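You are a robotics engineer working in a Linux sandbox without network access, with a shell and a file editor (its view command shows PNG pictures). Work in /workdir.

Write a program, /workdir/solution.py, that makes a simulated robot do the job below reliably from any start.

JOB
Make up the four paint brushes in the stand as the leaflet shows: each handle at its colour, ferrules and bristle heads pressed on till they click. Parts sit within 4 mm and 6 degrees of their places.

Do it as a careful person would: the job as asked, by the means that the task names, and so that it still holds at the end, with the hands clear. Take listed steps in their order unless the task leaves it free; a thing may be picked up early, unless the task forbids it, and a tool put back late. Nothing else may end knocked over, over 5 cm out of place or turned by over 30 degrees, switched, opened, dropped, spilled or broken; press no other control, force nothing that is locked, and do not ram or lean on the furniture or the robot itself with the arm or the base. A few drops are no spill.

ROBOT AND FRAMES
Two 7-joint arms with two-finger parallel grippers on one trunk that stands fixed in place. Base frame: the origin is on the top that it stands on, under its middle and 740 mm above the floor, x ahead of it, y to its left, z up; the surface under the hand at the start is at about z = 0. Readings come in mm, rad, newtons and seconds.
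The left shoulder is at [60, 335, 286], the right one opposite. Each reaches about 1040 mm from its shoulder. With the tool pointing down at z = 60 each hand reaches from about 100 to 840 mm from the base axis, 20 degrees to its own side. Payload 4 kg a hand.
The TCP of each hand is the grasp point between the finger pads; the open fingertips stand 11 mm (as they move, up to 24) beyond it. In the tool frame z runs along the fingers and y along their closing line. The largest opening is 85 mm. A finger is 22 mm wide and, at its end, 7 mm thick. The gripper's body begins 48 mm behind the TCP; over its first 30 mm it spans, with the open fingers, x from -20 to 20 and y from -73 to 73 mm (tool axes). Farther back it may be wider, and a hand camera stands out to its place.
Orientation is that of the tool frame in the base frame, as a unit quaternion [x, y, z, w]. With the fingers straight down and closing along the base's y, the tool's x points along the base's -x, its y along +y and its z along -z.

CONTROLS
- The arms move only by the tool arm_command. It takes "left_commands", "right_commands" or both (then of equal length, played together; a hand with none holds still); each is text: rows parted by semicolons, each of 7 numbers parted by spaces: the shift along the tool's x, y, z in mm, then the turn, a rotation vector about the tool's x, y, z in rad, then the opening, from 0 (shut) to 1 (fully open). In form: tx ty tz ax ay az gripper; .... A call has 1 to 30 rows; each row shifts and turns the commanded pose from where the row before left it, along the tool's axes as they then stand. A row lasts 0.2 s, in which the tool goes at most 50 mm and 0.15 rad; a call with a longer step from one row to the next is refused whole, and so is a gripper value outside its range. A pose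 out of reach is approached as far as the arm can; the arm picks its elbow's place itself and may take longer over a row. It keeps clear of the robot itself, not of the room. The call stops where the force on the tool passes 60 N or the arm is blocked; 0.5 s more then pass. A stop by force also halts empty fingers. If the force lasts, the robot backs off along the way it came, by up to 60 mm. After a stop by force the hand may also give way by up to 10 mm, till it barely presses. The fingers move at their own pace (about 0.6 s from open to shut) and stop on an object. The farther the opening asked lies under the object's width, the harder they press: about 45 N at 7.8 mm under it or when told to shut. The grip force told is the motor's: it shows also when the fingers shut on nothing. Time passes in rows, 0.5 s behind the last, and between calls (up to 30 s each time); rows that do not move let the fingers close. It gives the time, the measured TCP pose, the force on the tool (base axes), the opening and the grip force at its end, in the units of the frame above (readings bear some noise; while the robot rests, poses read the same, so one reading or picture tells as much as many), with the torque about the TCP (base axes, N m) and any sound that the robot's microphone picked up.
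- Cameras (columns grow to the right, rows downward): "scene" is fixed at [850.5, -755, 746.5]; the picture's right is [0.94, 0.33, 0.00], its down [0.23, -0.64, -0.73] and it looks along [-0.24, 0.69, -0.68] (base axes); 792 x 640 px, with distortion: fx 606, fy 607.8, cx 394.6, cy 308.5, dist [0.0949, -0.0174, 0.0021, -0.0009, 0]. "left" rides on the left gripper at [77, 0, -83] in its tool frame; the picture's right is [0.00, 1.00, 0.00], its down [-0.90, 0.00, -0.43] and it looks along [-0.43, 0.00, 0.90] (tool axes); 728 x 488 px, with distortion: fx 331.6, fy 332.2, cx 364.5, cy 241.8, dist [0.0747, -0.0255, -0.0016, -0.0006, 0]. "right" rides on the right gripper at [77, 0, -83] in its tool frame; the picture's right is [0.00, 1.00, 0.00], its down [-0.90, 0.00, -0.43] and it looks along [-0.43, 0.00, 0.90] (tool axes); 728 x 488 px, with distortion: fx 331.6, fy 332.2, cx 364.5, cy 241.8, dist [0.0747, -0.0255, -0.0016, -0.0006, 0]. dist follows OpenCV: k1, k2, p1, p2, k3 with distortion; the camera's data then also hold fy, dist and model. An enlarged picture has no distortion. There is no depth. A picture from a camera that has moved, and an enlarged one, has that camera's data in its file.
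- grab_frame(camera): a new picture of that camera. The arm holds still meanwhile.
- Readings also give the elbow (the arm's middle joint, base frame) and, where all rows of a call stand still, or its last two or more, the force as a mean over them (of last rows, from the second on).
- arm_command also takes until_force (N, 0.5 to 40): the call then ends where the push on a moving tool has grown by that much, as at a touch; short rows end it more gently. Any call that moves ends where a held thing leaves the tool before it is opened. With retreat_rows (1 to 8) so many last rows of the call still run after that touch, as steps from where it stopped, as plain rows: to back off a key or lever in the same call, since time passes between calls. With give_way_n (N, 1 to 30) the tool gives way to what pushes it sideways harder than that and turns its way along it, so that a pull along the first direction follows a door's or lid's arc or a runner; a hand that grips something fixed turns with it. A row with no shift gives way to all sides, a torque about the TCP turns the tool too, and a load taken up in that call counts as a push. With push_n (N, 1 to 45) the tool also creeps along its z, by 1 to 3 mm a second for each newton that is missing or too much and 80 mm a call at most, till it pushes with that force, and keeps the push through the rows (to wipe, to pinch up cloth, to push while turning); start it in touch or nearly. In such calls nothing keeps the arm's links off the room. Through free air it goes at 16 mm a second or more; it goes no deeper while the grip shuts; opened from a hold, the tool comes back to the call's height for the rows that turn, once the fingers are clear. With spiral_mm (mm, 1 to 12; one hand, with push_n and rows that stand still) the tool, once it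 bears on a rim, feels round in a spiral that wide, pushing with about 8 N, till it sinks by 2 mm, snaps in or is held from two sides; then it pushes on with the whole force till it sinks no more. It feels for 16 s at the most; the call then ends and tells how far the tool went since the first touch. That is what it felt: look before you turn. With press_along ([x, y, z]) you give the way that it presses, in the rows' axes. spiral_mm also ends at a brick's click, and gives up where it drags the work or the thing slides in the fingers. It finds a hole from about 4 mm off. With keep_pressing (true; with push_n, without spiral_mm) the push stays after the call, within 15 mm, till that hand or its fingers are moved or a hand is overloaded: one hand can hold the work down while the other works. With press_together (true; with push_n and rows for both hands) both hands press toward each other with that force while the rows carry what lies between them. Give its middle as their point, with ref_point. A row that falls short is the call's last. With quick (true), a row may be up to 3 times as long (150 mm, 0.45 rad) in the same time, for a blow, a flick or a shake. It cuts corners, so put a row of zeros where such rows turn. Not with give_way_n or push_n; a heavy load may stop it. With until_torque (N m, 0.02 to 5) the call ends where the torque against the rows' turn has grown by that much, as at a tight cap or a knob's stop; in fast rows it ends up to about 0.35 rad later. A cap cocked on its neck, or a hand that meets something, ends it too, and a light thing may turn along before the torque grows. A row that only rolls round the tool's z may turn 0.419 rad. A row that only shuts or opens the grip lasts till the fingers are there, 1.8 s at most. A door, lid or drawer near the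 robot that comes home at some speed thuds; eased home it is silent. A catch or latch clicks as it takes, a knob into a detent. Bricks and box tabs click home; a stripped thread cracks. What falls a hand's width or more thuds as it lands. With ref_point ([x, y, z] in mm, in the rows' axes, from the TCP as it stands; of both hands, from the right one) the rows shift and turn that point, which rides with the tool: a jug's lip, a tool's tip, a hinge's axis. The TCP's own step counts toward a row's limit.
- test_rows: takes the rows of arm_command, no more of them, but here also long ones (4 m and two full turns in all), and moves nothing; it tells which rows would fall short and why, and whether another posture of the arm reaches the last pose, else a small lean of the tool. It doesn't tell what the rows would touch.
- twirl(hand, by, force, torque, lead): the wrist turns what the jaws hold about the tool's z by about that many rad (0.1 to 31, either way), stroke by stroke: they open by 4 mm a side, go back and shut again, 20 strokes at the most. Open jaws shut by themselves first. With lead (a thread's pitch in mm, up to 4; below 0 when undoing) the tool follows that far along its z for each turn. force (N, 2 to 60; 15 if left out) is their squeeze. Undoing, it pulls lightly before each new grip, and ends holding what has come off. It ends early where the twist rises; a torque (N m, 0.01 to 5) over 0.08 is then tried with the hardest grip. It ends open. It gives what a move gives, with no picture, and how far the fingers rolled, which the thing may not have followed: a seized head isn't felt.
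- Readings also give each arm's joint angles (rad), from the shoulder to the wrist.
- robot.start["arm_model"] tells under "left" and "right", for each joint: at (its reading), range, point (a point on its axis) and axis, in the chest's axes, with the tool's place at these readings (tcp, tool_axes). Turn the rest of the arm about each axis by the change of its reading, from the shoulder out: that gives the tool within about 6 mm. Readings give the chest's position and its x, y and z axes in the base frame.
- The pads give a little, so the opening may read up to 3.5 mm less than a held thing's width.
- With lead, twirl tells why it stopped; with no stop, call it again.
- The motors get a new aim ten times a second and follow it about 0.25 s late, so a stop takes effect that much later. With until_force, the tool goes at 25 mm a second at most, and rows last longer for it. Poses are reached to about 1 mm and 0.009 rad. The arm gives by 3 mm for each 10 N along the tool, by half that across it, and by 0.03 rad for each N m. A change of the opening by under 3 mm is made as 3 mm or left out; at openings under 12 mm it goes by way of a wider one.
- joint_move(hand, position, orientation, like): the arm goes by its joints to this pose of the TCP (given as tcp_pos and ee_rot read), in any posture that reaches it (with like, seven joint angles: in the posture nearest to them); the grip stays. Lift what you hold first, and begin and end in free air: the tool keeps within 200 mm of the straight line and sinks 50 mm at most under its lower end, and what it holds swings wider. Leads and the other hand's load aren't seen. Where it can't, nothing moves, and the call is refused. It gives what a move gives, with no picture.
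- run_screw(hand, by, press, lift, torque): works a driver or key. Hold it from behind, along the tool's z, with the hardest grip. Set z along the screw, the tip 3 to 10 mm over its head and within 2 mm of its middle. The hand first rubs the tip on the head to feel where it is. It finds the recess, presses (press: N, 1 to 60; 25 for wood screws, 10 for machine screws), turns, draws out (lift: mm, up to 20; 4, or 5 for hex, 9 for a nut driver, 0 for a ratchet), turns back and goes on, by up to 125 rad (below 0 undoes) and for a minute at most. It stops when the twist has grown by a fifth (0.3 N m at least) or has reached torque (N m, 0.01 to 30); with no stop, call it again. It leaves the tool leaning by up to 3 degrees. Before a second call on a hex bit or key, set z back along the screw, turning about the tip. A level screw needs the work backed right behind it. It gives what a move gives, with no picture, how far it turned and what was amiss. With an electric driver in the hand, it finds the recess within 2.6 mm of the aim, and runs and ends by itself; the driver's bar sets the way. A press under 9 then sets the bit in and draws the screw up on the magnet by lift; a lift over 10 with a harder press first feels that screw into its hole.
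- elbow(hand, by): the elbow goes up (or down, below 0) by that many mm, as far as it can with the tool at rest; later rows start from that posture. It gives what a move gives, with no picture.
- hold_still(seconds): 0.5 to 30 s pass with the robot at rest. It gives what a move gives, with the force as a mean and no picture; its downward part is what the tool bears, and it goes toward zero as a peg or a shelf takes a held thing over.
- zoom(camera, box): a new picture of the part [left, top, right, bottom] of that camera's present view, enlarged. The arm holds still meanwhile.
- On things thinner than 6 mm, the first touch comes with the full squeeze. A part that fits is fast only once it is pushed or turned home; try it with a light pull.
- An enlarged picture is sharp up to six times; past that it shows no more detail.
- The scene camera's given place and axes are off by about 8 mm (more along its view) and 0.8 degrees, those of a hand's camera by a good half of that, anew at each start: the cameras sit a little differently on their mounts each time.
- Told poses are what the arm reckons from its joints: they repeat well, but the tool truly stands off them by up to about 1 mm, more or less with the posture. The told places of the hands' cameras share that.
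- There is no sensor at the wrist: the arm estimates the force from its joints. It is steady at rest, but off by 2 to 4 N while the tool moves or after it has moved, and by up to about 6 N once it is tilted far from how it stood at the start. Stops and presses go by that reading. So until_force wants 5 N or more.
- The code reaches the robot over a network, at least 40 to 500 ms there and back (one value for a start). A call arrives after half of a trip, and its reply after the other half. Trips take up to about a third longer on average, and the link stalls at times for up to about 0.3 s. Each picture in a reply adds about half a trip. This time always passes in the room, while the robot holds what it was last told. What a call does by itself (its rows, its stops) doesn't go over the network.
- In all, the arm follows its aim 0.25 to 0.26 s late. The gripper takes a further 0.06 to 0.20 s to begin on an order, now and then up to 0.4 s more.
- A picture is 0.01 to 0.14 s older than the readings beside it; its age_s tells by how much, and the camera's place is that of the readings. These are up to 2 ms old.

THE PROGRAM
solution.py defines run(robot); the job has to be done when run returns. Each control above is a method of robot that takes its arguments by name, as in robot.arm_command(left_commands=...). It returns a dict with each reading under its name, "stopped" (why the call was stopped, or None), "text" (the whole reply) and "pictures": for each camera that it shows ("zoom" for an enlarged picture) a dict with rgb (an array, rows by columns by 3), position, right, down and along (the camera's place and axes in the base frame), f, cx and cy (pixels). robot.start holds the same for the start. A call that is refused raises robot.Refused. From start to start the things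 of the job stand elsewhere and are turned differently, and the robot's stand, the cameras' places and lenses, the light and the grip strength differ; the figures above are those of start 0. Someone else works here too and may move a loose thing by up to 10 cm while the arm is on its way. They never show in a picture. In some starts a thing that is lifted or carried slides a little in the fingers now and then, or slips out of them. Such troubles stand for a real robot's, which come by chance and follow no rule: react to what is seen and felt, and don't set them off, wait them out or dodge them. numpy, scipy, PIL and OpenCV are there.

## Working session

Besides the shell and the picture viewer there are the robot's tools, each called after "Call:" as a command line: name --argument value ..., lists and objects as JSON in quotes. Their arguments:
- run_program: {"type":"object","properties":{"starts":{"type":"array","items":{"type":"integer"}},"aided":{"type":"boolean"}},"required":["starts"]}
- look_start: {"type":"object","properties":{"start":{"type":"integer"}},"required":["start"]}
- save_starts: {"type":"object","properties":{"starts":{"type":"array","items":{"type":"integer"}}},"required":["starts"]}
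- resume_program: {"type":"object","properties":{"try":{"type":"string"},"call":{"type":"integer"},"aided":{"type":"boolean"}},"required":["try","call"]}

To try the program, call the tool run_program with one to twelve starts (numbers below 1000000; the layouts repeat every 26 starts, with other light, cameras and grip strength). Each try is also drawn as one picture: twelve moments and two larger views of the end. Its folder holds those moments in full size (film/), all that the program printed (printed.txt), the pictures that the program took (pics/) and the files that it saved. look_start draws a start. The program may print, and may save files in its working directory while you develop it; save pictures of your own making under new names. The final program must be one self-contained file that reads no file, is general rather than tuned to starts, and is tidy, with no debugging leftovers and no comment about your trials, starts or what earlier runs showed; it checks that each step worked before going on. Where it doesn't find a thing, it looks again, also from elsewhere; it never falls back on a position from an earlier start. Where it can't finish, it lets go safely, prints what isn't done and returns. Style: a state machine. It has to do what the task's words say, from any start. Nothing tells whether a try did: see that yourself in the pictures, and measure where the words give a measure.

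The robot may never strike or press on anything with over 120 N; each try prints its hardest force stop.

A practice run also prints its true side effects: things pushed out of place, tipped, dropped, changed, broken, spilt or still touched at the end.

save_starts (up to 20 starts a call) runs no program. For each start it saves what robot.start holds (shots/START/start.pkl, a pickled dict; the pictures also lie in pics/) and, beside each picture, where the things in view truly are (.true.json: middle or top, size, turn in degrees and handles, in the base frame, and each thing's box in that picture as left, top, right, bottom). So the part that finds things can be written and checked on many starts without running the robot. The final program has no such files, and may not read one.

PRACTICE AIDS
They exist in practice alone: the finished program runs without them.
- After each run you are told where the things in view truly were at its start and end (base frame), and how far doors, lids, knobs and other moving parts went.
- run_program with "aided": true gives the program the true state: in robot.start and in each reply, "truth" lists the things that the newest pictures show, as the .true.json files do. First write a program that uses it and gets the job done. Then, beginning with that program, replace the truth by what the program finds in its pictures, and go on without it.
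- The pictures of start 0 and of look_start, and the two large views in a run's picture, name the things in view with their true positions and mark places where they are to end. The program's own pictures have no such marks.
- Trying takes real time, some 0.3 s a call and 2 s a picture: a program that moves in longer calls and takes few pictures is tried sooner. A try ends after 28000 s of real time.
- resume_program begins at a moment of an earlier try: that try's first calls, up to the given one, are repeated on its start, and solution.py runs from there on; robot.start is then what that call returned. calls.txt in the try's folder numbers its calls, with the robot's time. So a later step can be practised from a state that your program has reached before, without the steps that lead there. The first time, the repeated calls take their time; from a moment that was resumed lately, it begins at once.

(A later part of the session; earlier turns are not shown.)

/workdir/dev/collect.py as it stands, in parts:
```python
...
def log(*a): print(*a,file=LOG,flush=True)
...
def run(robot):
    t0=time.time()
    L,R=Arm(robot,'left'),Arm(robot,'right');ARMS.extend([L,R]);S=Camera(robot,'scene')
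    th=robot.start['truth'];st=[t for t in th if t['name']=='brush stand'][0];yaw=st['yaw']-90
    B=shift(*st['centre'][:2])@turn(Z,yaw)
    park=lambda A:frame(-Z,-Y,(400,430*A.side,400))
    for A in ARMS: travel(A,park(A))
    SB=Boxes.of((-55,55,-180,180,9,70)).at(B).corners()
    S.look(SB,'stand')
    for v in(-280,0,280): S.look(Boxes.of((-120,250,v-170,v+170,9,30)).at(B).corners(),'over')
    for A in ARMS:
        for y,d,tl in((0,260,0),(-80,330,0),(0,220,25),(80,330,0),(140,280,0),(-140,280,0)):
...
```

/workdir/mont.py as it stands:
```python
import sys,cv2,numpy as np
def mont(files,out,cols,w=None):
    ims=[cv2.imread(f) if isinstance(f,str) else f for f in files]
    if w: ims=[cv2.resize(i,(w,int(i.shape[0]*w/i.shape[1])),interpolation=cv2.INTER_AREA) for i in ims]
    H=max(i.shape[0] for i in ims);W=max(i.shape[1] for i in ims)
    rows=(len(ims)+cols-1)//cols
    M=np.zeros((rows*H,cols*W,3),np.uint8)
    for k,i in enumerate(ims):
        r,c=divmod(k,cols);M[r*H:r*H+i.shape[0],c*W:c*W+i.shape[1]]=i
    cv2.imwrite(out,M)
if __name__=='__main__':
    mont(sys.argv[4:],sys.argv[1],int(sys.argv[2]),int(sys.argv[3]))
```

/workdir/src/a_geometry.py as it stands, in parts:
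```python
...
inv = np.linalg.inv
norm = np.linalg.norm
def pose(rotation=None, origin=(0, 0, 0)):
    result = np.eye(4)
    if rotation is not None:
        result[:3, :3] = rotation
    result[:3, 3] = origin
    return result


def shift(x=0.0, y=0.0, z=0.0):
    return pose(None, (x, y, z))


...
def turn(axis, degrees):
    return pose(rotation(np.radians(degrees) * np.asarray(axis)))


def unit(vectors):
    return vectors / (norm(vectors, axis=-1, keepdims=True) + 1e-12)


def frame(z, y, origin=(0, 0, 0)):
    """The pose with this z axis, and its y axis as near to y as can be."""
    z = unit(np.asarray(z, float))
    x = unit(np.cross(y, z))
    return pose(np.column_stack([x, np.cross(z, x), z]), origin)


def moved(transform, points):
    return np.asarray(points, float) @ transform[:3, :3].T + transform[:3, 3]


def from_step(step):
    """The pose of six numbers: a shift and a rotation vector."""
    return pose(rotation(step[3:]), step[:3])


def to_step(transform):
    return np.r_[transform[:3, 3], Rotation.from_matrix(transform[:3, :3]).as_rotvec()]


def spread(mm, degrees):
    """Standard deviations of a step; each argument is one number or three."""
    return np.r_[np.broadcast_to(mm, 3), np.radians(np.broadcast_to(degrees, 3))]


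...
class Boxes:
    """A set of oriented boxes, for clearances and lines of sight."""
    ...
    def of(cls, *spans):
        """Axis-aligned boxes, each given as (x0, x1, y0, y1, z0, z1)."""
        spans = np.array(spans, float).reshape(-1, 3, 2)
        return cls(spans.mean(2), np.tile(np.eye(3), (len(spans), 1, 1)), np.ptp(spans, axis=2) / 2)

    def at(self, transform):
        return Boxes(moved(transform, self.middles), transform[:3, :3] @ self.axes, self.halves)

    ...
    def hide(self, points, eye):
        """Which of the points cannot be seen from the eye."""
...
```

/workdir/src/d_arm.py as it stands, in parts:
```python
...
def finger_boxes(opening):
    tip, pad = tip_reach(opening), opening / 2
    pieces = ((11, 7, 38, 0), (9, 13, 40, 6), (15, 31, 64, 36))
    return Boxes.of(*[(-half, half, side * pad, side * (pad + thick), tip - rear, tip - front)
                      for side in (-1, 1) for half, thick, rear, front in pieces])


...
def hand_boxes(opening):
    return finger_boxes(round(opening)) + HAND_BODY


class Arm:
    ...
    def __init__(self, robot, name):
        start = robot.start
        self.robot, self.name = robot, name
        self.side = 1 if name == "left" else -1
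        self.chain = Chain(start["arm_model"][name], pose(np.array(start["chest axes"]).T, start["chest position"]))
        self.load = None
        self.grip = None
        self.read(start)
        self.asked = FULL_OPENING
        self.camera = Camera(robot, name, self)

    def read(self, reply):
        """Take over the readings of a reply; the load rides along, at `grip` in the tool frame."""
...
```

View /workdir/m1.png

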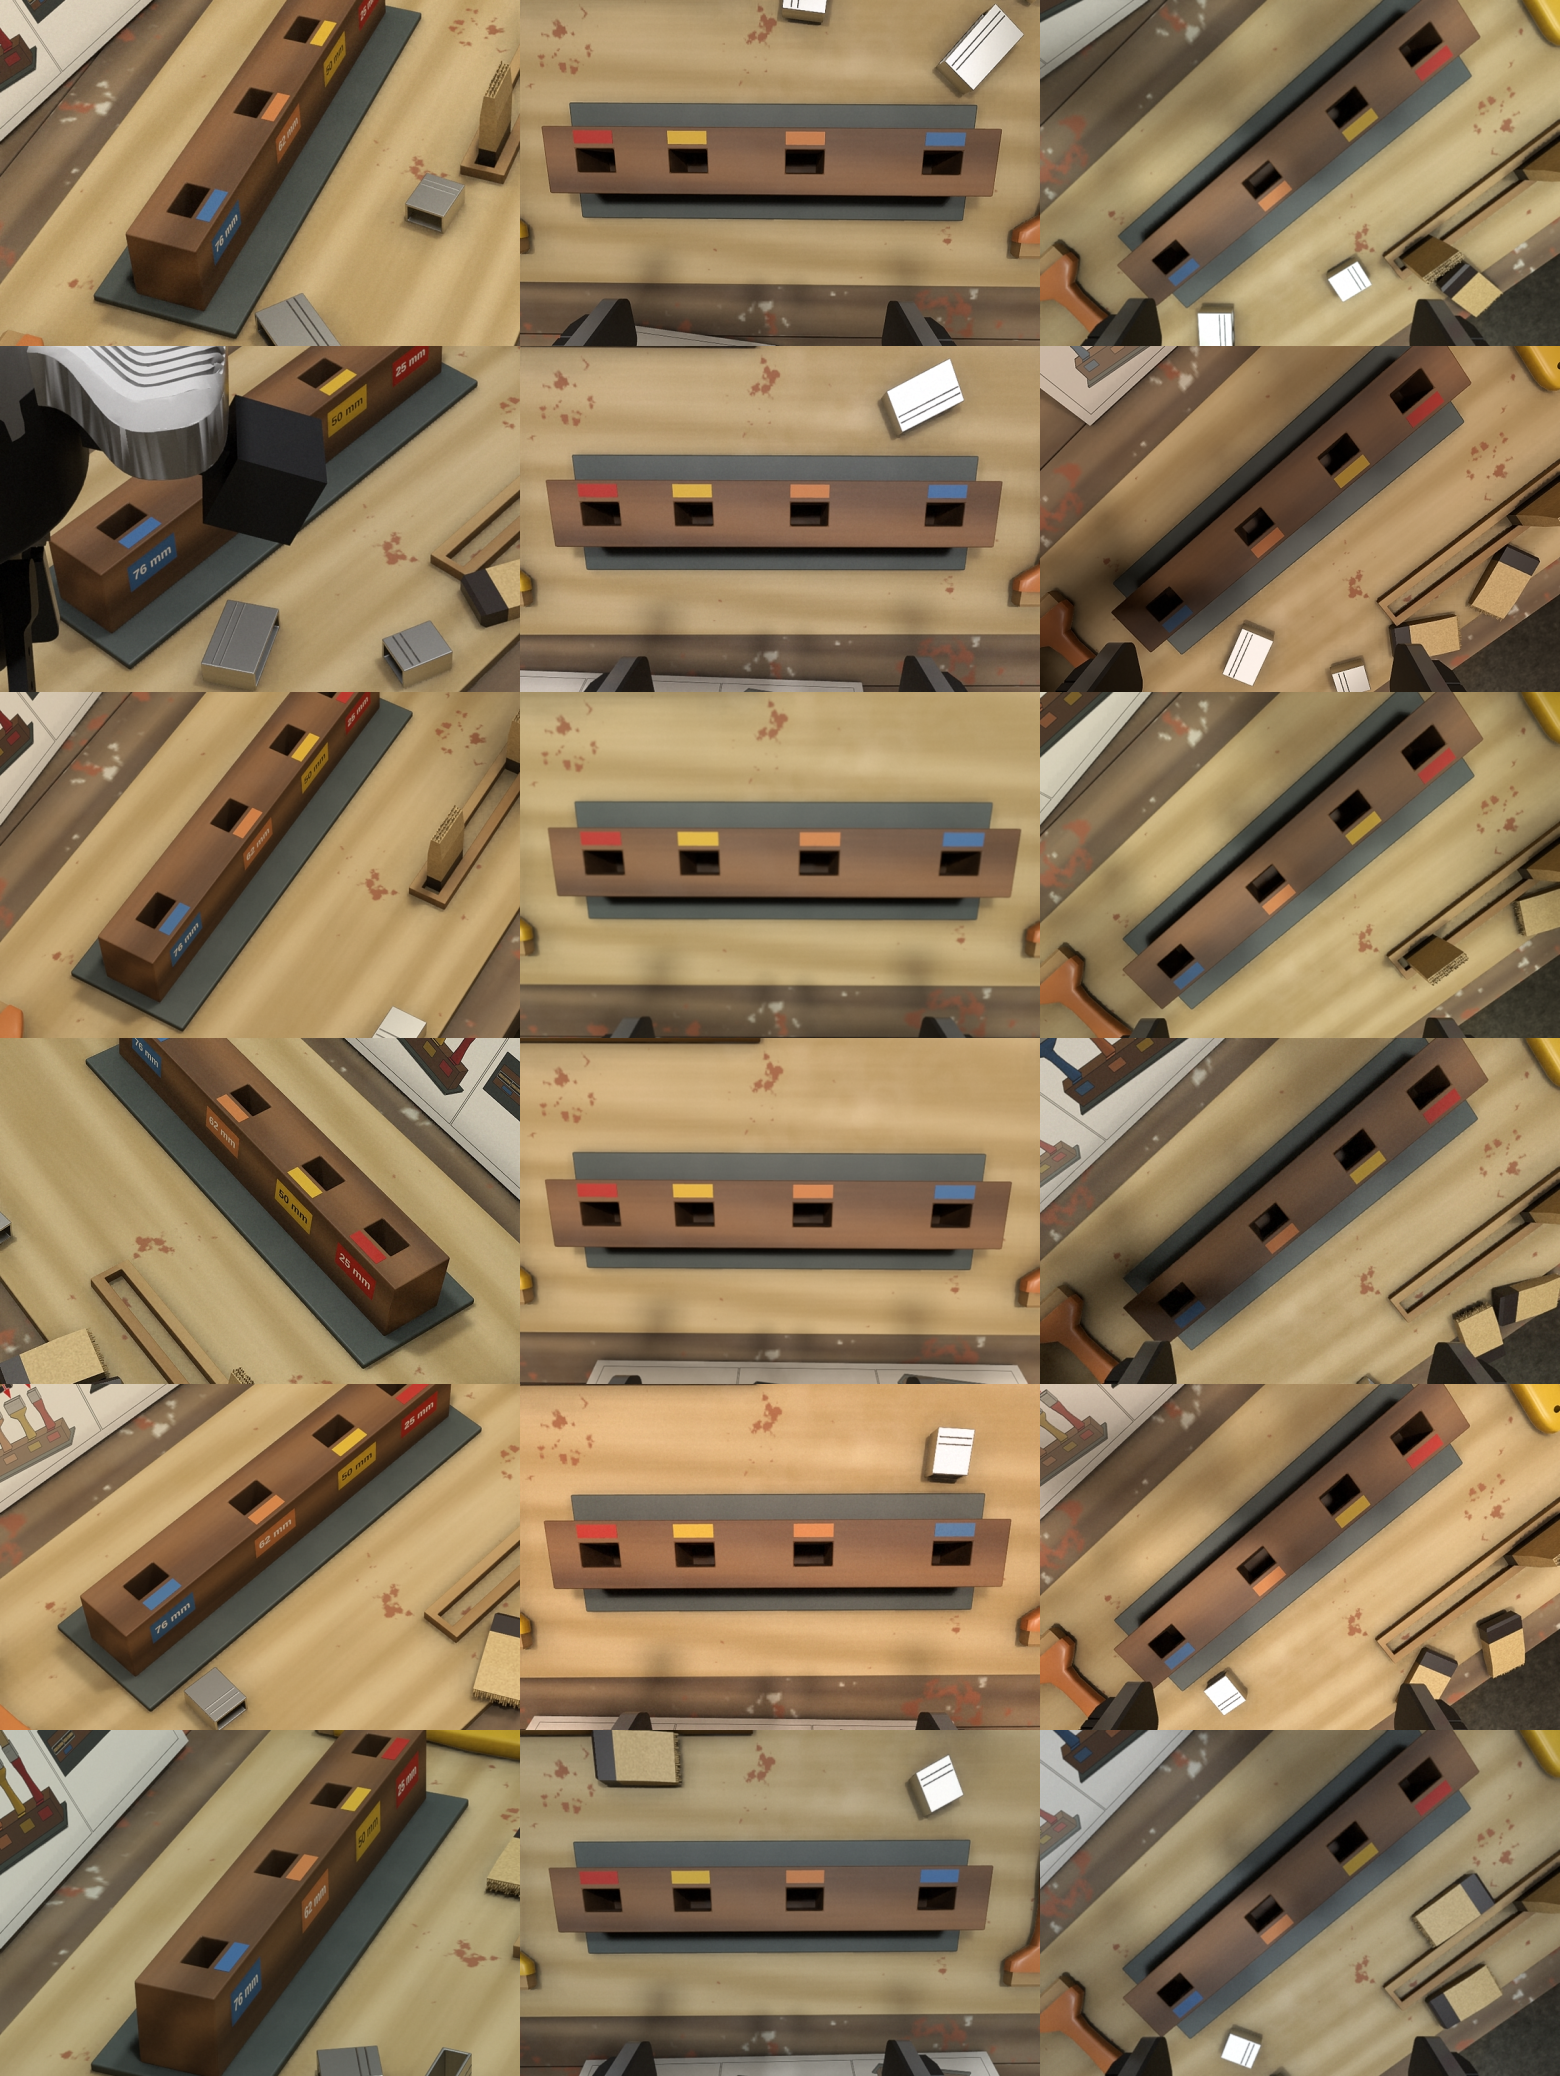

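View /workdir/m2.png

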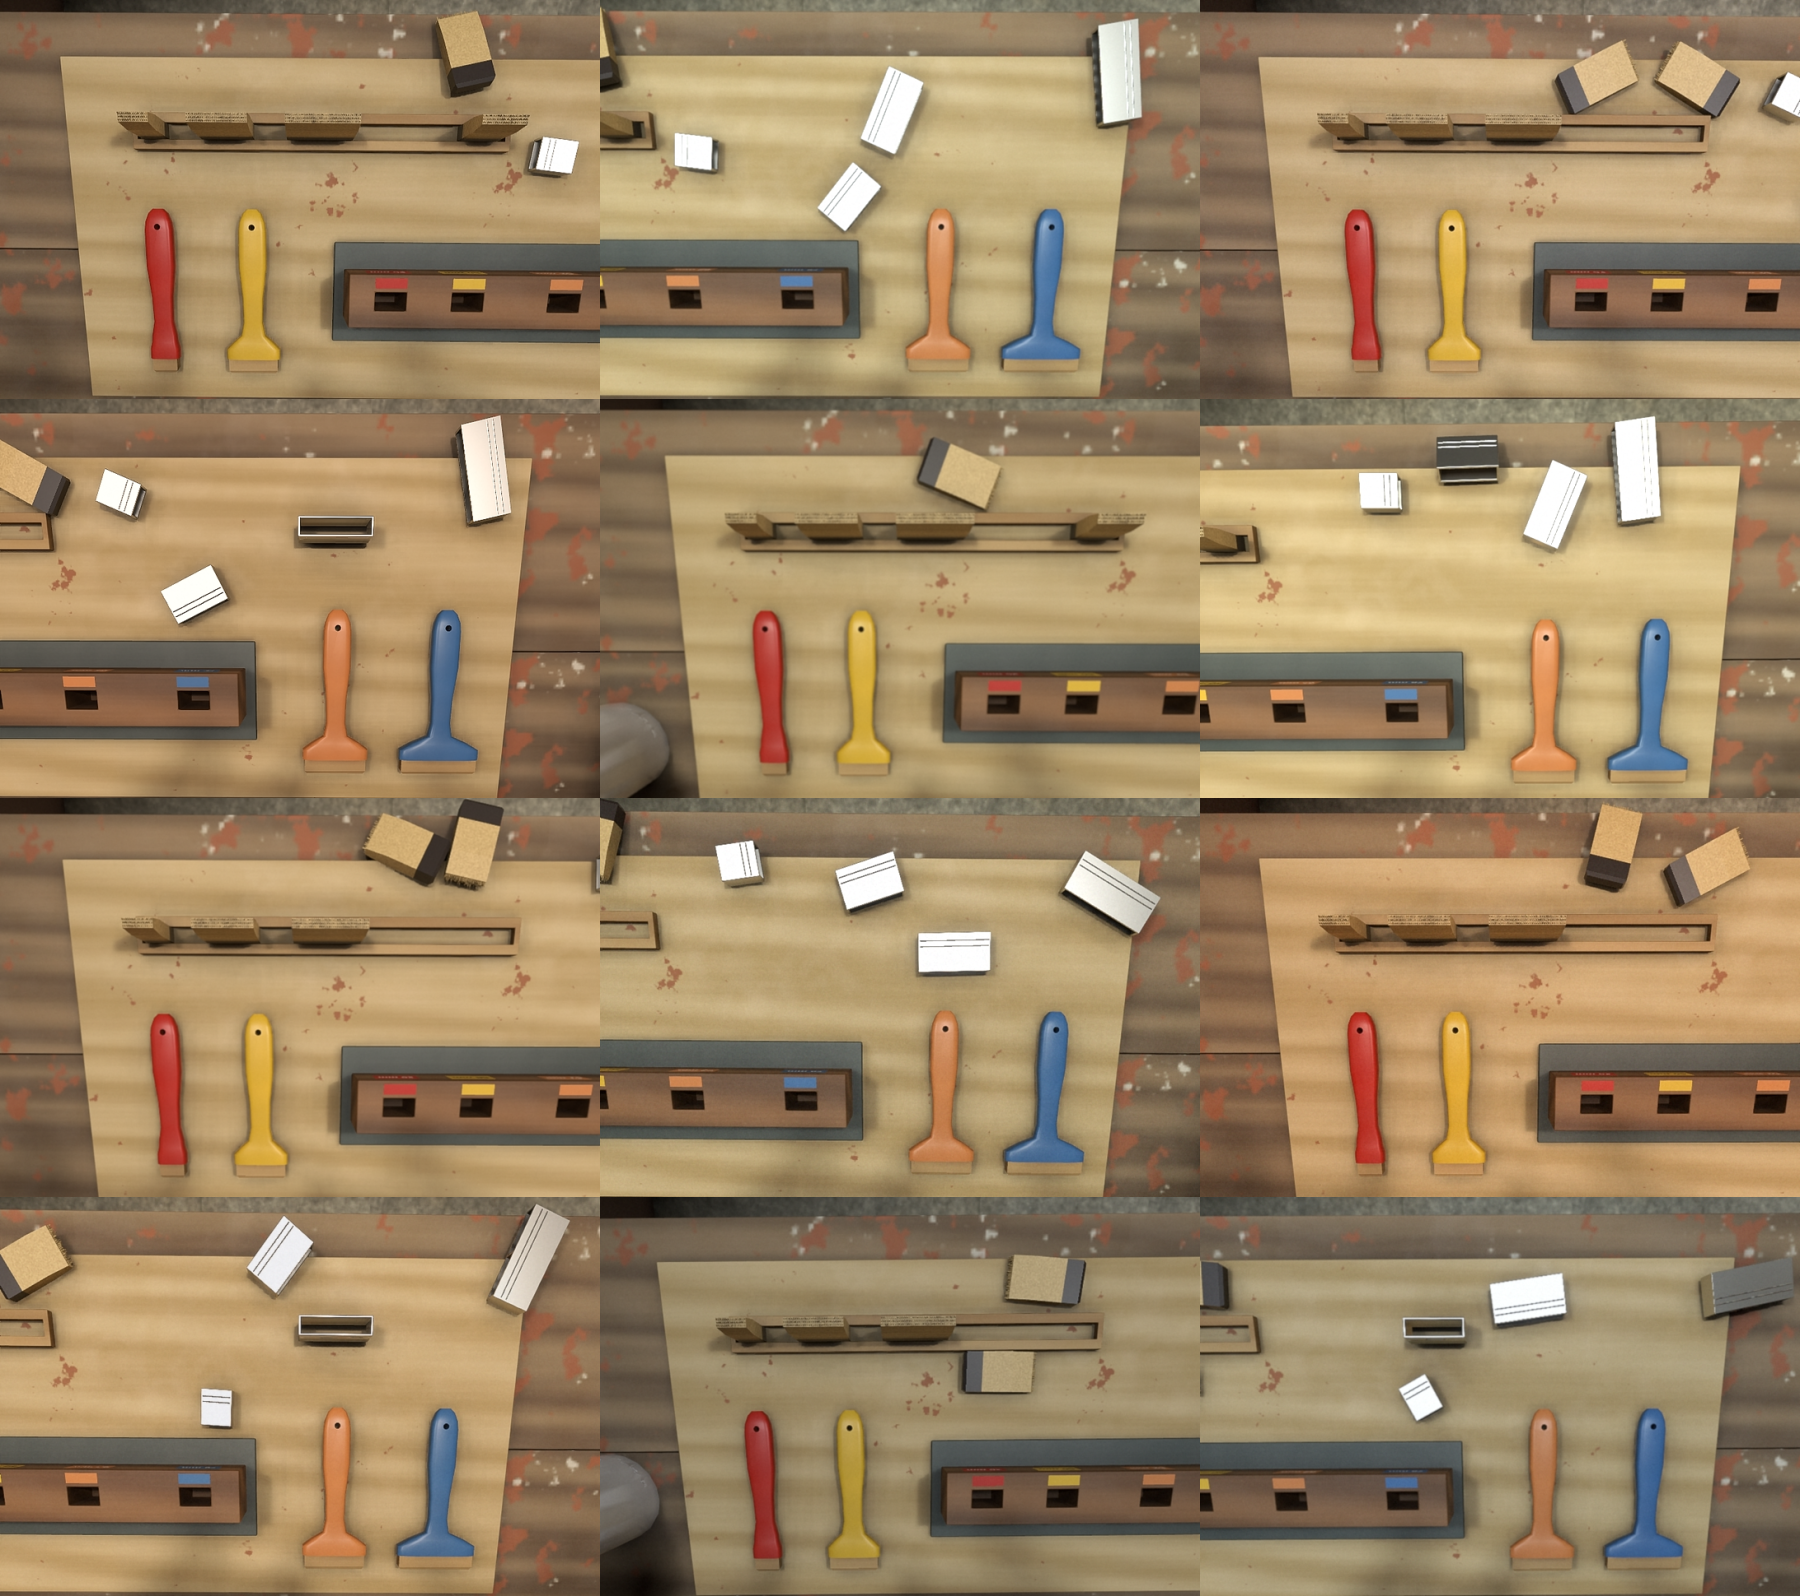

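```bash
cd /workdir && cat > src/b_shapes.py <<'EOF'

# ---------------------------------------------------------------- the things' shapes

EDGE = np.dtype([("middle", float, 3), ("half", float, 3), ("faces", float, (2, 3)),
                 ("crease", float), ("weight", float)])


def edge(a, b, faces, crease=1.0, weight=1.0, piece=7.0):
    """A straight edge between two faces, in short pieces; crease tells how well it shows inside the outline."""
    a, b = np.array(a, float), np.array(b, float)
    count = max(1, round(norm(b - a) / piece))
    half = (b - a) / count / 2
    return np.array([(a + (2 * k + 1) * half, half, faces, crease, weight) for k in range(count)], EDGE)


def loop(corners, face, **options):
    """The border of a figure on a face."""
    return np.concatenate([edge(a, b, (face, face), **options) for a, b in zip(corners, np.roll(corners, -1, 0))])


def section(z, width, thickness, radius=0.0):
    """The corners of a rectangle round the z axis, rounded if it has a radius."""
    corners = []
    for quarter, (x, y) in enumerate(((1, 1), (-1, 1), (-1, -1), (1, -1))):
        for angle in np.radians(90 * quarter + np.array((0, 30, 60, 90) if radius else (0,))):
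            corners.append((x * (width / 2 - radius) + radius * np.cos(angle),
                            y * (thickness / 2 - radius) + radius * np.sin(angle), z))
    return np.array(corners)


def loft(*sections, **options):
    """The edges of the body that runs through these sections, from the bottom up."""
    rings = np.array([section(*numbers) for numbers in sections])
    onward = np.roll(rings, -1, 1)
    sides = unit(np.cross(onward[1:] - rings[:-1], rings[1:] - onward[:-1]))
    cap = np.broadcast_to(Z, sides[:1].shape)
    layers = np.concatenate([-cap, sides, cap])
    lines = [(rings[k, j], onward[k, j], layers[k:k + 2, j]) for k, j in np.ndindex(rings.shape[:2])]
    lines += [(rings[k, j], rings[k + 1, j], sides[k, [j - 1, j]]) for k, j in np.ndindex(sides.shape[:2])]
    return np.concatenate([edge(a, b, faces, 0.6 * (faces[0] @ faces[1] < 0.5), **options) for a, b, faces in lines])


@dataclass(eq=False)
class Shape:
    edges: np.ndarray
    core: Boxes


STAND_TOP = 70.0
SOCKETS = {"blue": -124.5, "orange": -25.0, "yellow": 59.5, "red": 125.5}


def stand_shape():
    block = loft((13, 46, 322), (STAND_TOP, 46, 322), piece=16)
    plate = loft((9, 100, 350), (13, 100, 350), piece=16)
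    edges = [block, plate]
    for place in SOCKETS.values():
        edges.append(loop(section(STAND_TOP, 17, 27.2) + place * Y, Z))
        edges.append(loop(section(STAND_TOP, 8.8, 27.2) + (15.6, place, 0), Z))
    return Shape(np.concatenate(edges), Boxes.of((-22.5, 22.5, -160.5, 160.5, 13.5, 69.5)))

EOF
cat > src/c_vision.py <<'EOF'

# ---------------------------------------------------------------- seeing

class View:
    """An undistorted picture with its camera's pose and with what may stand in the way."""

    def __init__(self, picture, camera_pose, blockers, tint=0.0):
        self.rgb, self.f = picture["rgb"], picture["f"]
        self.centre = np.array([picture["cx"], picture["cy"]])
        self.size = np.array(self.rgb.shape[1::-1])
        self.pose, self.blockers, self.tint = camera_pose, blockers, tint

    @property
    def eye(self):
        return self.pose[:3, 3]

    @cached_property
    def colours(self):
        """Brightness, redness and yellowness on a logarithmic scale."""
        mixer = np.array([[1 / 3, 1 / 3, 1 / 3], [1, -1, 0], [0, 1, -1]], np.float32)
        return cv2.transform(np.log(self.rgb.astype(np.float32) + 12), mixer)

    def project(self, points):
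        """Pixels and depths."""
        local = (points - self.eye) @ self.pose[:3, :3]
        depth = np.maximum(local[..., 2], 1.0)
        return local[..., :2] / depth[..., None] * self.f + self.centre, depth

    def shows(self, points, border=3):
        pixels, _ = self.project(points)
        inside = ((pixels > border) & (pixels < self.size - 1 - border)).all(1)
        return inside & ~self.blockers.hide(points, self.eye)

    def sample(self, pixels, blur):
        image = cv2.GaussianBlur(self.colours, (0, 0), blur)
        grid = pixels.reshape(len(pixels), -1, 2).astype(np.float32)
        values = cv2.remap(image, grid, None, cv2.INTER_LINEAR, borderMode=cv2.BORDER_REPLICATE)
        return values.reshape(*pixels.shape[:-1], 3)


def edge_weights(shape, eye):
    """How much of each edge shows, in mm, from an eye given in the shape's frame."""
    edges = shape.edges
    sight = unit(eye - edges["middle"])
    facing = (np.einsum("efi,ei->ef", edges["faces"], sight) > 0).sum(1)
    weights = np.choose(facing, (0, 1, edges["crease"])) * edges["weight"]
    weights *= 2 * norm(np.cross(edges["half"], sight), axis=1)
    weights[weights < 0.5] = 0
    weights[weights > 0] *= ~shape.core.hide(edges["middle"][weights > 0], eye)
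    return weights


BINS = 20
OFFSETS = np.arange(-BINS, BINS + 1)
PULL = np.exp(-0.5 * ((OFFSETS[:, None] - OFFSETS) / 2.5) ** 2)


def edge_samples(shape, place, pivot, view, reach):
    """What the picture shows across each visible edge, within `reach` mm of it.

    Returns per edge: its weight, how it moves with a step of the pivot frame, and for each
    offset the place and the strength of the picture's edge that draws it from there.
    """
    weights = edge_weights(shape, moved(inv(place), view.eye))
    middles = moved(place, shape.edges["middle"])
    chosen = np.flatnonzero(weights)
    chosen = chosen[view.shows(middles[chosen])]
    if not len(chosen):
        return None
    middles, halves = middles[chosen], shape.edges["half"][chosen] @ place[:3, :3].T
    across = unit(np.cross(halves, view.eye - middles))
    pitch = reach / BINS
    grid = (middles[:, None, None] + halves[:, None, None] * np.linspace(-0.85, 0.85, 7)[:, None, None]
            + across[:, None, None] * (np.arange(-BINS - 2, BINS + 3) * pitch)[:, None])
    pixels, depth = view.project(grid)
    pixel_pitch = pitch * view.f / depth.mean()
    blur = max(0.8, 0.6 * pixel_pitch)
    profile = view.sample(pixels, blur).mean(1)
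    slope = norm(profile[:, 2:] - profile[:, :-2], axis=2) * max(1.0, 1.8 / pixel_pitch)
    before, here, after = slope[:, :-2], slope[:, 1:-1], slope[:, 2:]
    contrast = np.maximum(here - 0.025, 0) * (here > before) * (here >= after)
    strength = contrast / (contrast + 0.07)
    exact = (OFFSETS + 0.5 * (after - before) / np.maximum(2 * here - before - after, 1e-6)) * pitch
    drawn_by = (strength[:, None] * PULL).argmax(2)
    lever, way = moved(inv(pivot), middles), across @ pivot[:3, :3]
    return (weights[chosen], np.c_[way, np.cross(lever, way)],
            np.take_along_axis(exact, drawn_by, 1), np.take_along_axis(strength, drawn_by, 1), chosen)


@dataclass
class Fit:
    pose: np.ndarray
    seen: float = 0.0
    matched: float = 0.0
    information: np.ndarray = None

    @property
    def share(self):
        return self.matched / max(self.seen, 30.0)

    @property
    def evidence(self):
        return self.matched - 0.35 * self.seen


def fit(shape, guess, views, slack, reach, pivot_z=0.0):
    """The pose near the guess at which the shape's edges lie best on those of the views.

    slack holds the standard deviations of the guess, about the point pivot_z on its axis.
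    """
    random = np.random.default_rng(0)
    origin = guess @ shift(z=pivot_z)
    pivot, prior = origin, np.diag(slack ** -2.0)
    edge_per_reading = 4.0
    for reach, starts in ((reach, 300), (min(reach, 4.0), 60), (2.0, 1)):
        place = pivot @ shift(z=-pivot_z)
        samples = [found for view in views if (found := edge_samples(shape, place, pivot, view, reach))]
        if not samples:
            return Fit(guess)
        weights, moves, targets, strengths, chosen = map(np.concatenate, zip(*samples))
        weights = weights / edge_per_reading
        products = (moves[:, :, None] * moves[:, None]).reshape(-1, 36)
        so_far = to_step(inv(origin) @ pivot)
        scatter = inv((weights @ products).reshape(6, 6) / weights.sum() / (0.3 * reach) ** 2 + prior)
        steps = random.normal(size=(starts, 6)) @ np.linalg.cholesky(scatter).T * np.linspace(0, 1, starts)[:, None] ** 0.3
        rows = np.arange(len(weights))
        for width in np.geomspace(0.25 * reach, max(0.3, 0.07 * reach), 8):
            offsets = steps @ moves.T
            bins = np.clip(np.rint(offsets * BINS / reach), -BINS, BINS).astype(int) + BINS
            misses = targets[rows, bins] - offsets
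            holds = weights * strengths[rows, bins] * np.exp(-0.5 * (misses / width) ** 2)
            scores = holds.sum(1) - 0.5 * (((steps + so_far) / slack) ** 2).sum(1)
            information = (holds @ products).reshape(-1, 6, 6) / width ** 2 + prior
            pull = (holds * misses) @ moves / width ** 2 - (steps + so_far) @ prior
            steps += np.linalg.solve(information, pull[..., None])[..., 0]
        best = scores.argmax()
        pivot = pivot @ from_step(steps[best])
    result = Fit(pivot @ shift(z=-pivot_z), weights.sum() * edge_per_reading,
               holds[best].sum() * edge_per_reading, information[best])
    result.dev = (chosen, misses[best], holds[best] / weights, moves)  #DEV
    return result

EOF
cat > dev/lab.py <<'EOF'
import sys,pickle,time,glob,json
sys.path.insert(0,'/workdir')
for f in ('a_geometry','b_shapes','c_vision','d_arm'): exec(compile(open(f'/workdir/src/{f}.py').read(),f,'exec'))
from mont import mont
np.set_printoptions(precision=2,suppress=True,linewidth=200)
def told(p): return pose(np.column_stack([p['right'],p['down'],p['along']]),p['position'])
def ortho_fix(T):
    T=T.copy();T[:3,:3]=Rotation.from_matrix(T[:3,:3]).as_matrix();return T
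def st(T):
    s=to_step(T);return np.r_[s[:3],np.degrees(s[3:])]
def draw(view,items,scale=1,crop=None):
    im=cv2.resize(view.rgb[...,::-1],None,fx=scale,fy=scale,interpolation=cv2.INTER_CUBIC)
    allp=[]
    for shape,T,col in items:
        w=edge_weights(shape,moved(inv(T),view.eye));e=shape.edges[(w>0)&view.shows(moved(T,shape.edges['middle']))]
        a=(view.project(moved(T,e['middle']-e['half']*.6))[0]+.5)*scale-.5;b=(view.project(moved(T,e['middle']+e['half']*.6))[0]+.5)*scale-.5
        allp.append(a)
        for p,q in zip(a,b): cv2.line(im,tuple((p*16).round().astype(int)),tuple((q*16).round().astype(int)),col,1,cv2.LINE_AA,4)
    if crop:
        p=np.concatenate(allp)
        if len(p):
            c=(p.min(0)+p.max(0))/2;h=np.ptp(p,axis=0).max()*.62+8
            im=cv2.warpAffine(im,np.array([[1,0,h-c[0]],[0,1,h-c[1]]]).round(),(int(2*h),int(2*h)))
        im=cv2.resize(im,(crop,crop),interpolation=cv2.INTER_AREA)
    return im
def load(s):
    d=pickle.load(open(f'/workdir/runs/011_start{s}/data.pkl','rb'))
    for x in d['data']:
        bl=Boxes.of()
        for n,(T,e,o) in x['arms'].items(): bl+=(finger_boxes(round(o)) if n==x['cam'] else hand_boxes(o)).at(T)
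        x['view']=View(x['pic'],ortho_fix(told(x['pic'])),bl)
    t=[t for t in d['truth'] if t['name']=='brush stand'][0]
    d['B']=shift(*t['centre'][:2])@turn(Z,t['yaw']-90)
    return d
EOF
cat > dev/t1.py <<'EOF'
exec(open('/workdir/dev/lab.py').read())
S=stand_shape();ims=[]
for s in (0,4,6,8,17,25):
    d=load(s)
    for x in d['data']:
        if x['tag'] not in('cal','stand'): continue
        t=time.time();v=x['view']
        f=fit(S,d['B'],[v],spread(12,1.5),30 if x['cam']=='scene' else 14,50)
        f=fit(S,f.pose,[v],spread(12,1.5),3,50)
        print(s,x['cam'],st(inv(d['B'])@f.pose),'%.2f %d'%(f.share,f.seen),'%.2fs'%(time.time()-t))
        if s in(0,4) and (x is d['data'][0] or x is d['data'][4]): ims.append(draw(v,[(S,f.pose,(0,255,0))],1.2))
mont(ims,'m1.png',2)
EOF
python dev/t1.py
```

```text
0 scene [-3.76 -9.97 14.77  0.72  1.98  0.  ] 0.59 2005 0.08s
0 left [ 0.93  9.68 11.98 -0.1   1.88 -0.52] 0.62 2076 0.05s
0 left [ 7.21 -0.52 14.94  0.24 -1.16 -0.53] 0.64 1827 0.05s
0 left [ 1.42  5.07  5.84 -0.36 -0.42 -0.79] 0.72 2121 0.06s
0 left [-6.67  8.19 14.62 -0.33  1.68 -0.56] 0.67 1781 0.05s
0 left [-0.04 -7.98 11.1  -0.1   1.17 -0.51] 0.68 1939 0.05s
0 right [ 2.4   1.08  5.07  0.57  0.47 -0.08] 0.73 2050 0.05s
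0 right [-1.93 -7.02 17.06 -0.98  1.95 -0.27] 0.63 1767 0.05s
0 right [ 1.12  0.37  6.73  0.04 -0.6  -0.24] 0.73 2122 0.06s
0 right [-1.01  3.55  2.47 -0.32  1.07 -0.22] 0.56 1830 0.05s
0 right [-5.31 -0.93 12.27 -0.56  1.53 -0.29] 0.59 1953 0.05s
0 right [-4.35 -4.52 11.54 -0.51  1.57 -0.23] 0.60 1969 0.05s
4 scene [-20.36   6.48   3.87   0.7    2.35   0.8 ] 0.70 897 0.04s
4 left [ 1.43  5.43  0.54  0.35  0.02 -0.  ] 0.71 2053 0.05s
4 left [ 3.69 -3.4  14.82 -0.17  1.27 -0.04] 0.66 1803 0.05s
4 left [-6.36 -0.37 13.92 -0.36  2.16 -0.04] 0.64 1827 0.05s
4 left [-5.24 -4.64 10.16 -0.86  1.7  -0.1 ] 0.65 1954 0.05s
4 left [ 0.96 -6.1   9.87 -0.69  1.1  -0.03] 0.65 1984 0.05s
4 right [ 0.76  3.7  11.42 -0.67  1.7  -0.51] 0.64 2077 0.05s
4 right [ 1.02  6.1   5.88 -0.34 -0.47 -0.66] 0.73 2120 0.06s
4 right [-7.72  8.24 14.68 -0.2   1.75 -0.46] 0.69 1787 0.05s
4 right [-8.15 -4.97 12.   -0.48  1.44 -0.49] 0.68 1953 0.05s
4 right [ 0.21 -9.   11.88 -0.3   1.38 -0.5 ] 0.68 1939 0.05s
6 scene [-12.52 -14.63  20.85   0.24   2.06  -0.52] 0.60 2491 0.07s
6 left [ 0.84 -2.95  8.97 -0.23  0.13 -0.16] 0.66 2046 0.05s
6 left [-2.24 -2.85  9.31 -0.71  0.83 -0.14] 0.54 1827 0.05s
6 left [-4.06 -3.28 10.93 -0.23 -1.16 -0.24] 0.75 2119 0.06s
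6 left [ 3.13  0.39  8.74  0.35 -1.46 -0.18] 0.55 1841 0.05s
6 left [ 1.25  2.17  8.75  0.37  1.1  -0.15] 0.56 1968 0.05s
6 left [-2.25  0.6   8.81 -0.36  1.18 -0.13] 0.54 1969 0.05s
6 right [-4.29 -3.22  4.34 -0.38 -0.1   0.21] 0.71 2050 0.05s
6 right [-5.66  4.45 17.97 -0.34  1.88  0.17] 0.62 1843 0.05s
6 right [-6.67 -3.19  5.23 -0.54 -0.79  0.01] 0.78 2123 0.05s
6 right [ 4.72  1.01 18.69  0.29 -1.87  0.15] 0.61 1819 0.05s
6 right [ 3.93 -3.11 13.39 -0.26  1.27  0.08] 0.60 2014 0.05s
6 right [ 3.39  6.25 15.27  0.21 -1.23  0.18] 0.58 1965 0.05s
8 scene [-13.95  15.61  24.05  -0.23   2.59  -0.03] 0.65 2191 0.07s
8 left [-1.84  7.04 18.55 -0.22 -1.9  -0.13] 0.57 2073 0.05s
8 left [-0.89  5.73 21.91 -0.41  1.89 -0.18] 0.61 1858 0.05s
8 left [ 1.12  1.97 23.03 -0.03 -2.11 -0.16] 0.56 1828 0.05s
8 left [ 1.68 -5.72 17.3   0.1   1.31 -0.27] 0.60 1950 0.05s
8 left [ 4.87  2.2   7.8   0.03  1.34 -0.13] 0.57 2030 0.05s
8 right [ 2.16 -3.58  4.96  0.24  0.31 -0.36] 0.68 2050 0.05s
8 right [-0.72 -4.01  8.51  0.63 -0.53 -0.17] 0.74 2120 0.06s
8 right [ 7.32  6.48 18.71 -0.03 -1.36 -0.4 ] 0.63 1765 0.05s
8 right [ 1.47  2.89 13.74 -0.42  1.1  -0.42] 0.66 1966 0.05s
8 right [-4.21  4.23 14.8  -0.08  1.06 -0.43] 0.62 1951 0.05s
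17 scene [-1.35  4.96 14.06 -0.67  2.4  -0.08] 0.62 2257 0.07s
17 left [-4.76 -1.44 16.58 -0.81  1.83 -0.07] 0.65 2043 0.05s
17 left [-1.59  4.7  20.97  0.15  1.77  0.02] 0.65 1847 0.05s
17 left [-6.42  0.99  8.56 -0.19 -0.19  0.01] 0.75 2120 0.06s
17 left [ 0.66  3.05 21.15  0.   -1.25 -0.01] 0.63 1785 0.05s
17 left [ 1.27  6.24 17.6   0.02  1.3   0.07] 0.64 1949 0.05s
17 right [-1.43  8.48  7.34  0.1   1.69 -0.58] 0.62 2048 0.05s
17 right [ 1.45 -0.03 11.12 -0.17  1.7  -0.61] 0.65 1844 0.05s
17 right [ 1.71  3.54  1.02  0.55 -0.68 -0.4 ] 0.76 2126 0.06s
17 right [-2.66  6.87 10.68  0.04 -1.13 -0.62] 0.62 1804 0.05s
17 right [-5.99 -5.3   6.82 -0.67  1.69 -0.66] 0.65 1955 0.05s
17 right [-0.94 -6.19  6.32 -0.64  1.43 -0.57] 0.67 1971 0.05s
25 scene [ 15.3  -18.15  -7.76  -0.4    1.75  -0.67] 0.59 1690 0.07s
25 left [-2.46  3.51  3.78 -0.44  1.02  0.21] 0.64 2049 0.05s
25 left [ 5.02  3.72  8.71 -0.38  1.21  0.3 ] 0.63 1883 0.05s
25 left [ 0.53  5.6  -2.64 -0.   -1.02  0.37] 0.74 2129 0.05s
25 left [-3.55  5.28  9.1   0.25 -1.21  0.32] 0.58 1845 0.05s
25 left [-3.37 -7.43  3.34 -0.47  1.91  0.23] 0.62 1971 0.05s
25 left [ 4.26 -5.39  3.34 -1.    1.33  0.27] 0.63 2020 0.05s
25 right [ 0.65 -1.42 -2.45 -0.06 -0.34  0.04] 0.72 2053 0.05s
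25 right [-3.62 -0.3  12.02 -0.63  1.72  0.06] 0.60 1832 0.05s
25 right [ 0.03 -2.4  11.95 -0.28  1.57 -0.01] 0.59 1856 0.05s
25 right [-0.84 -0.6   7.48 -0.26  1.78 -0.02] 0.59 1969 0.05s
25 right [-3.31 -0.99  7.79 -0.81  1.82  0.01] 0.59 1984 0.05s
```

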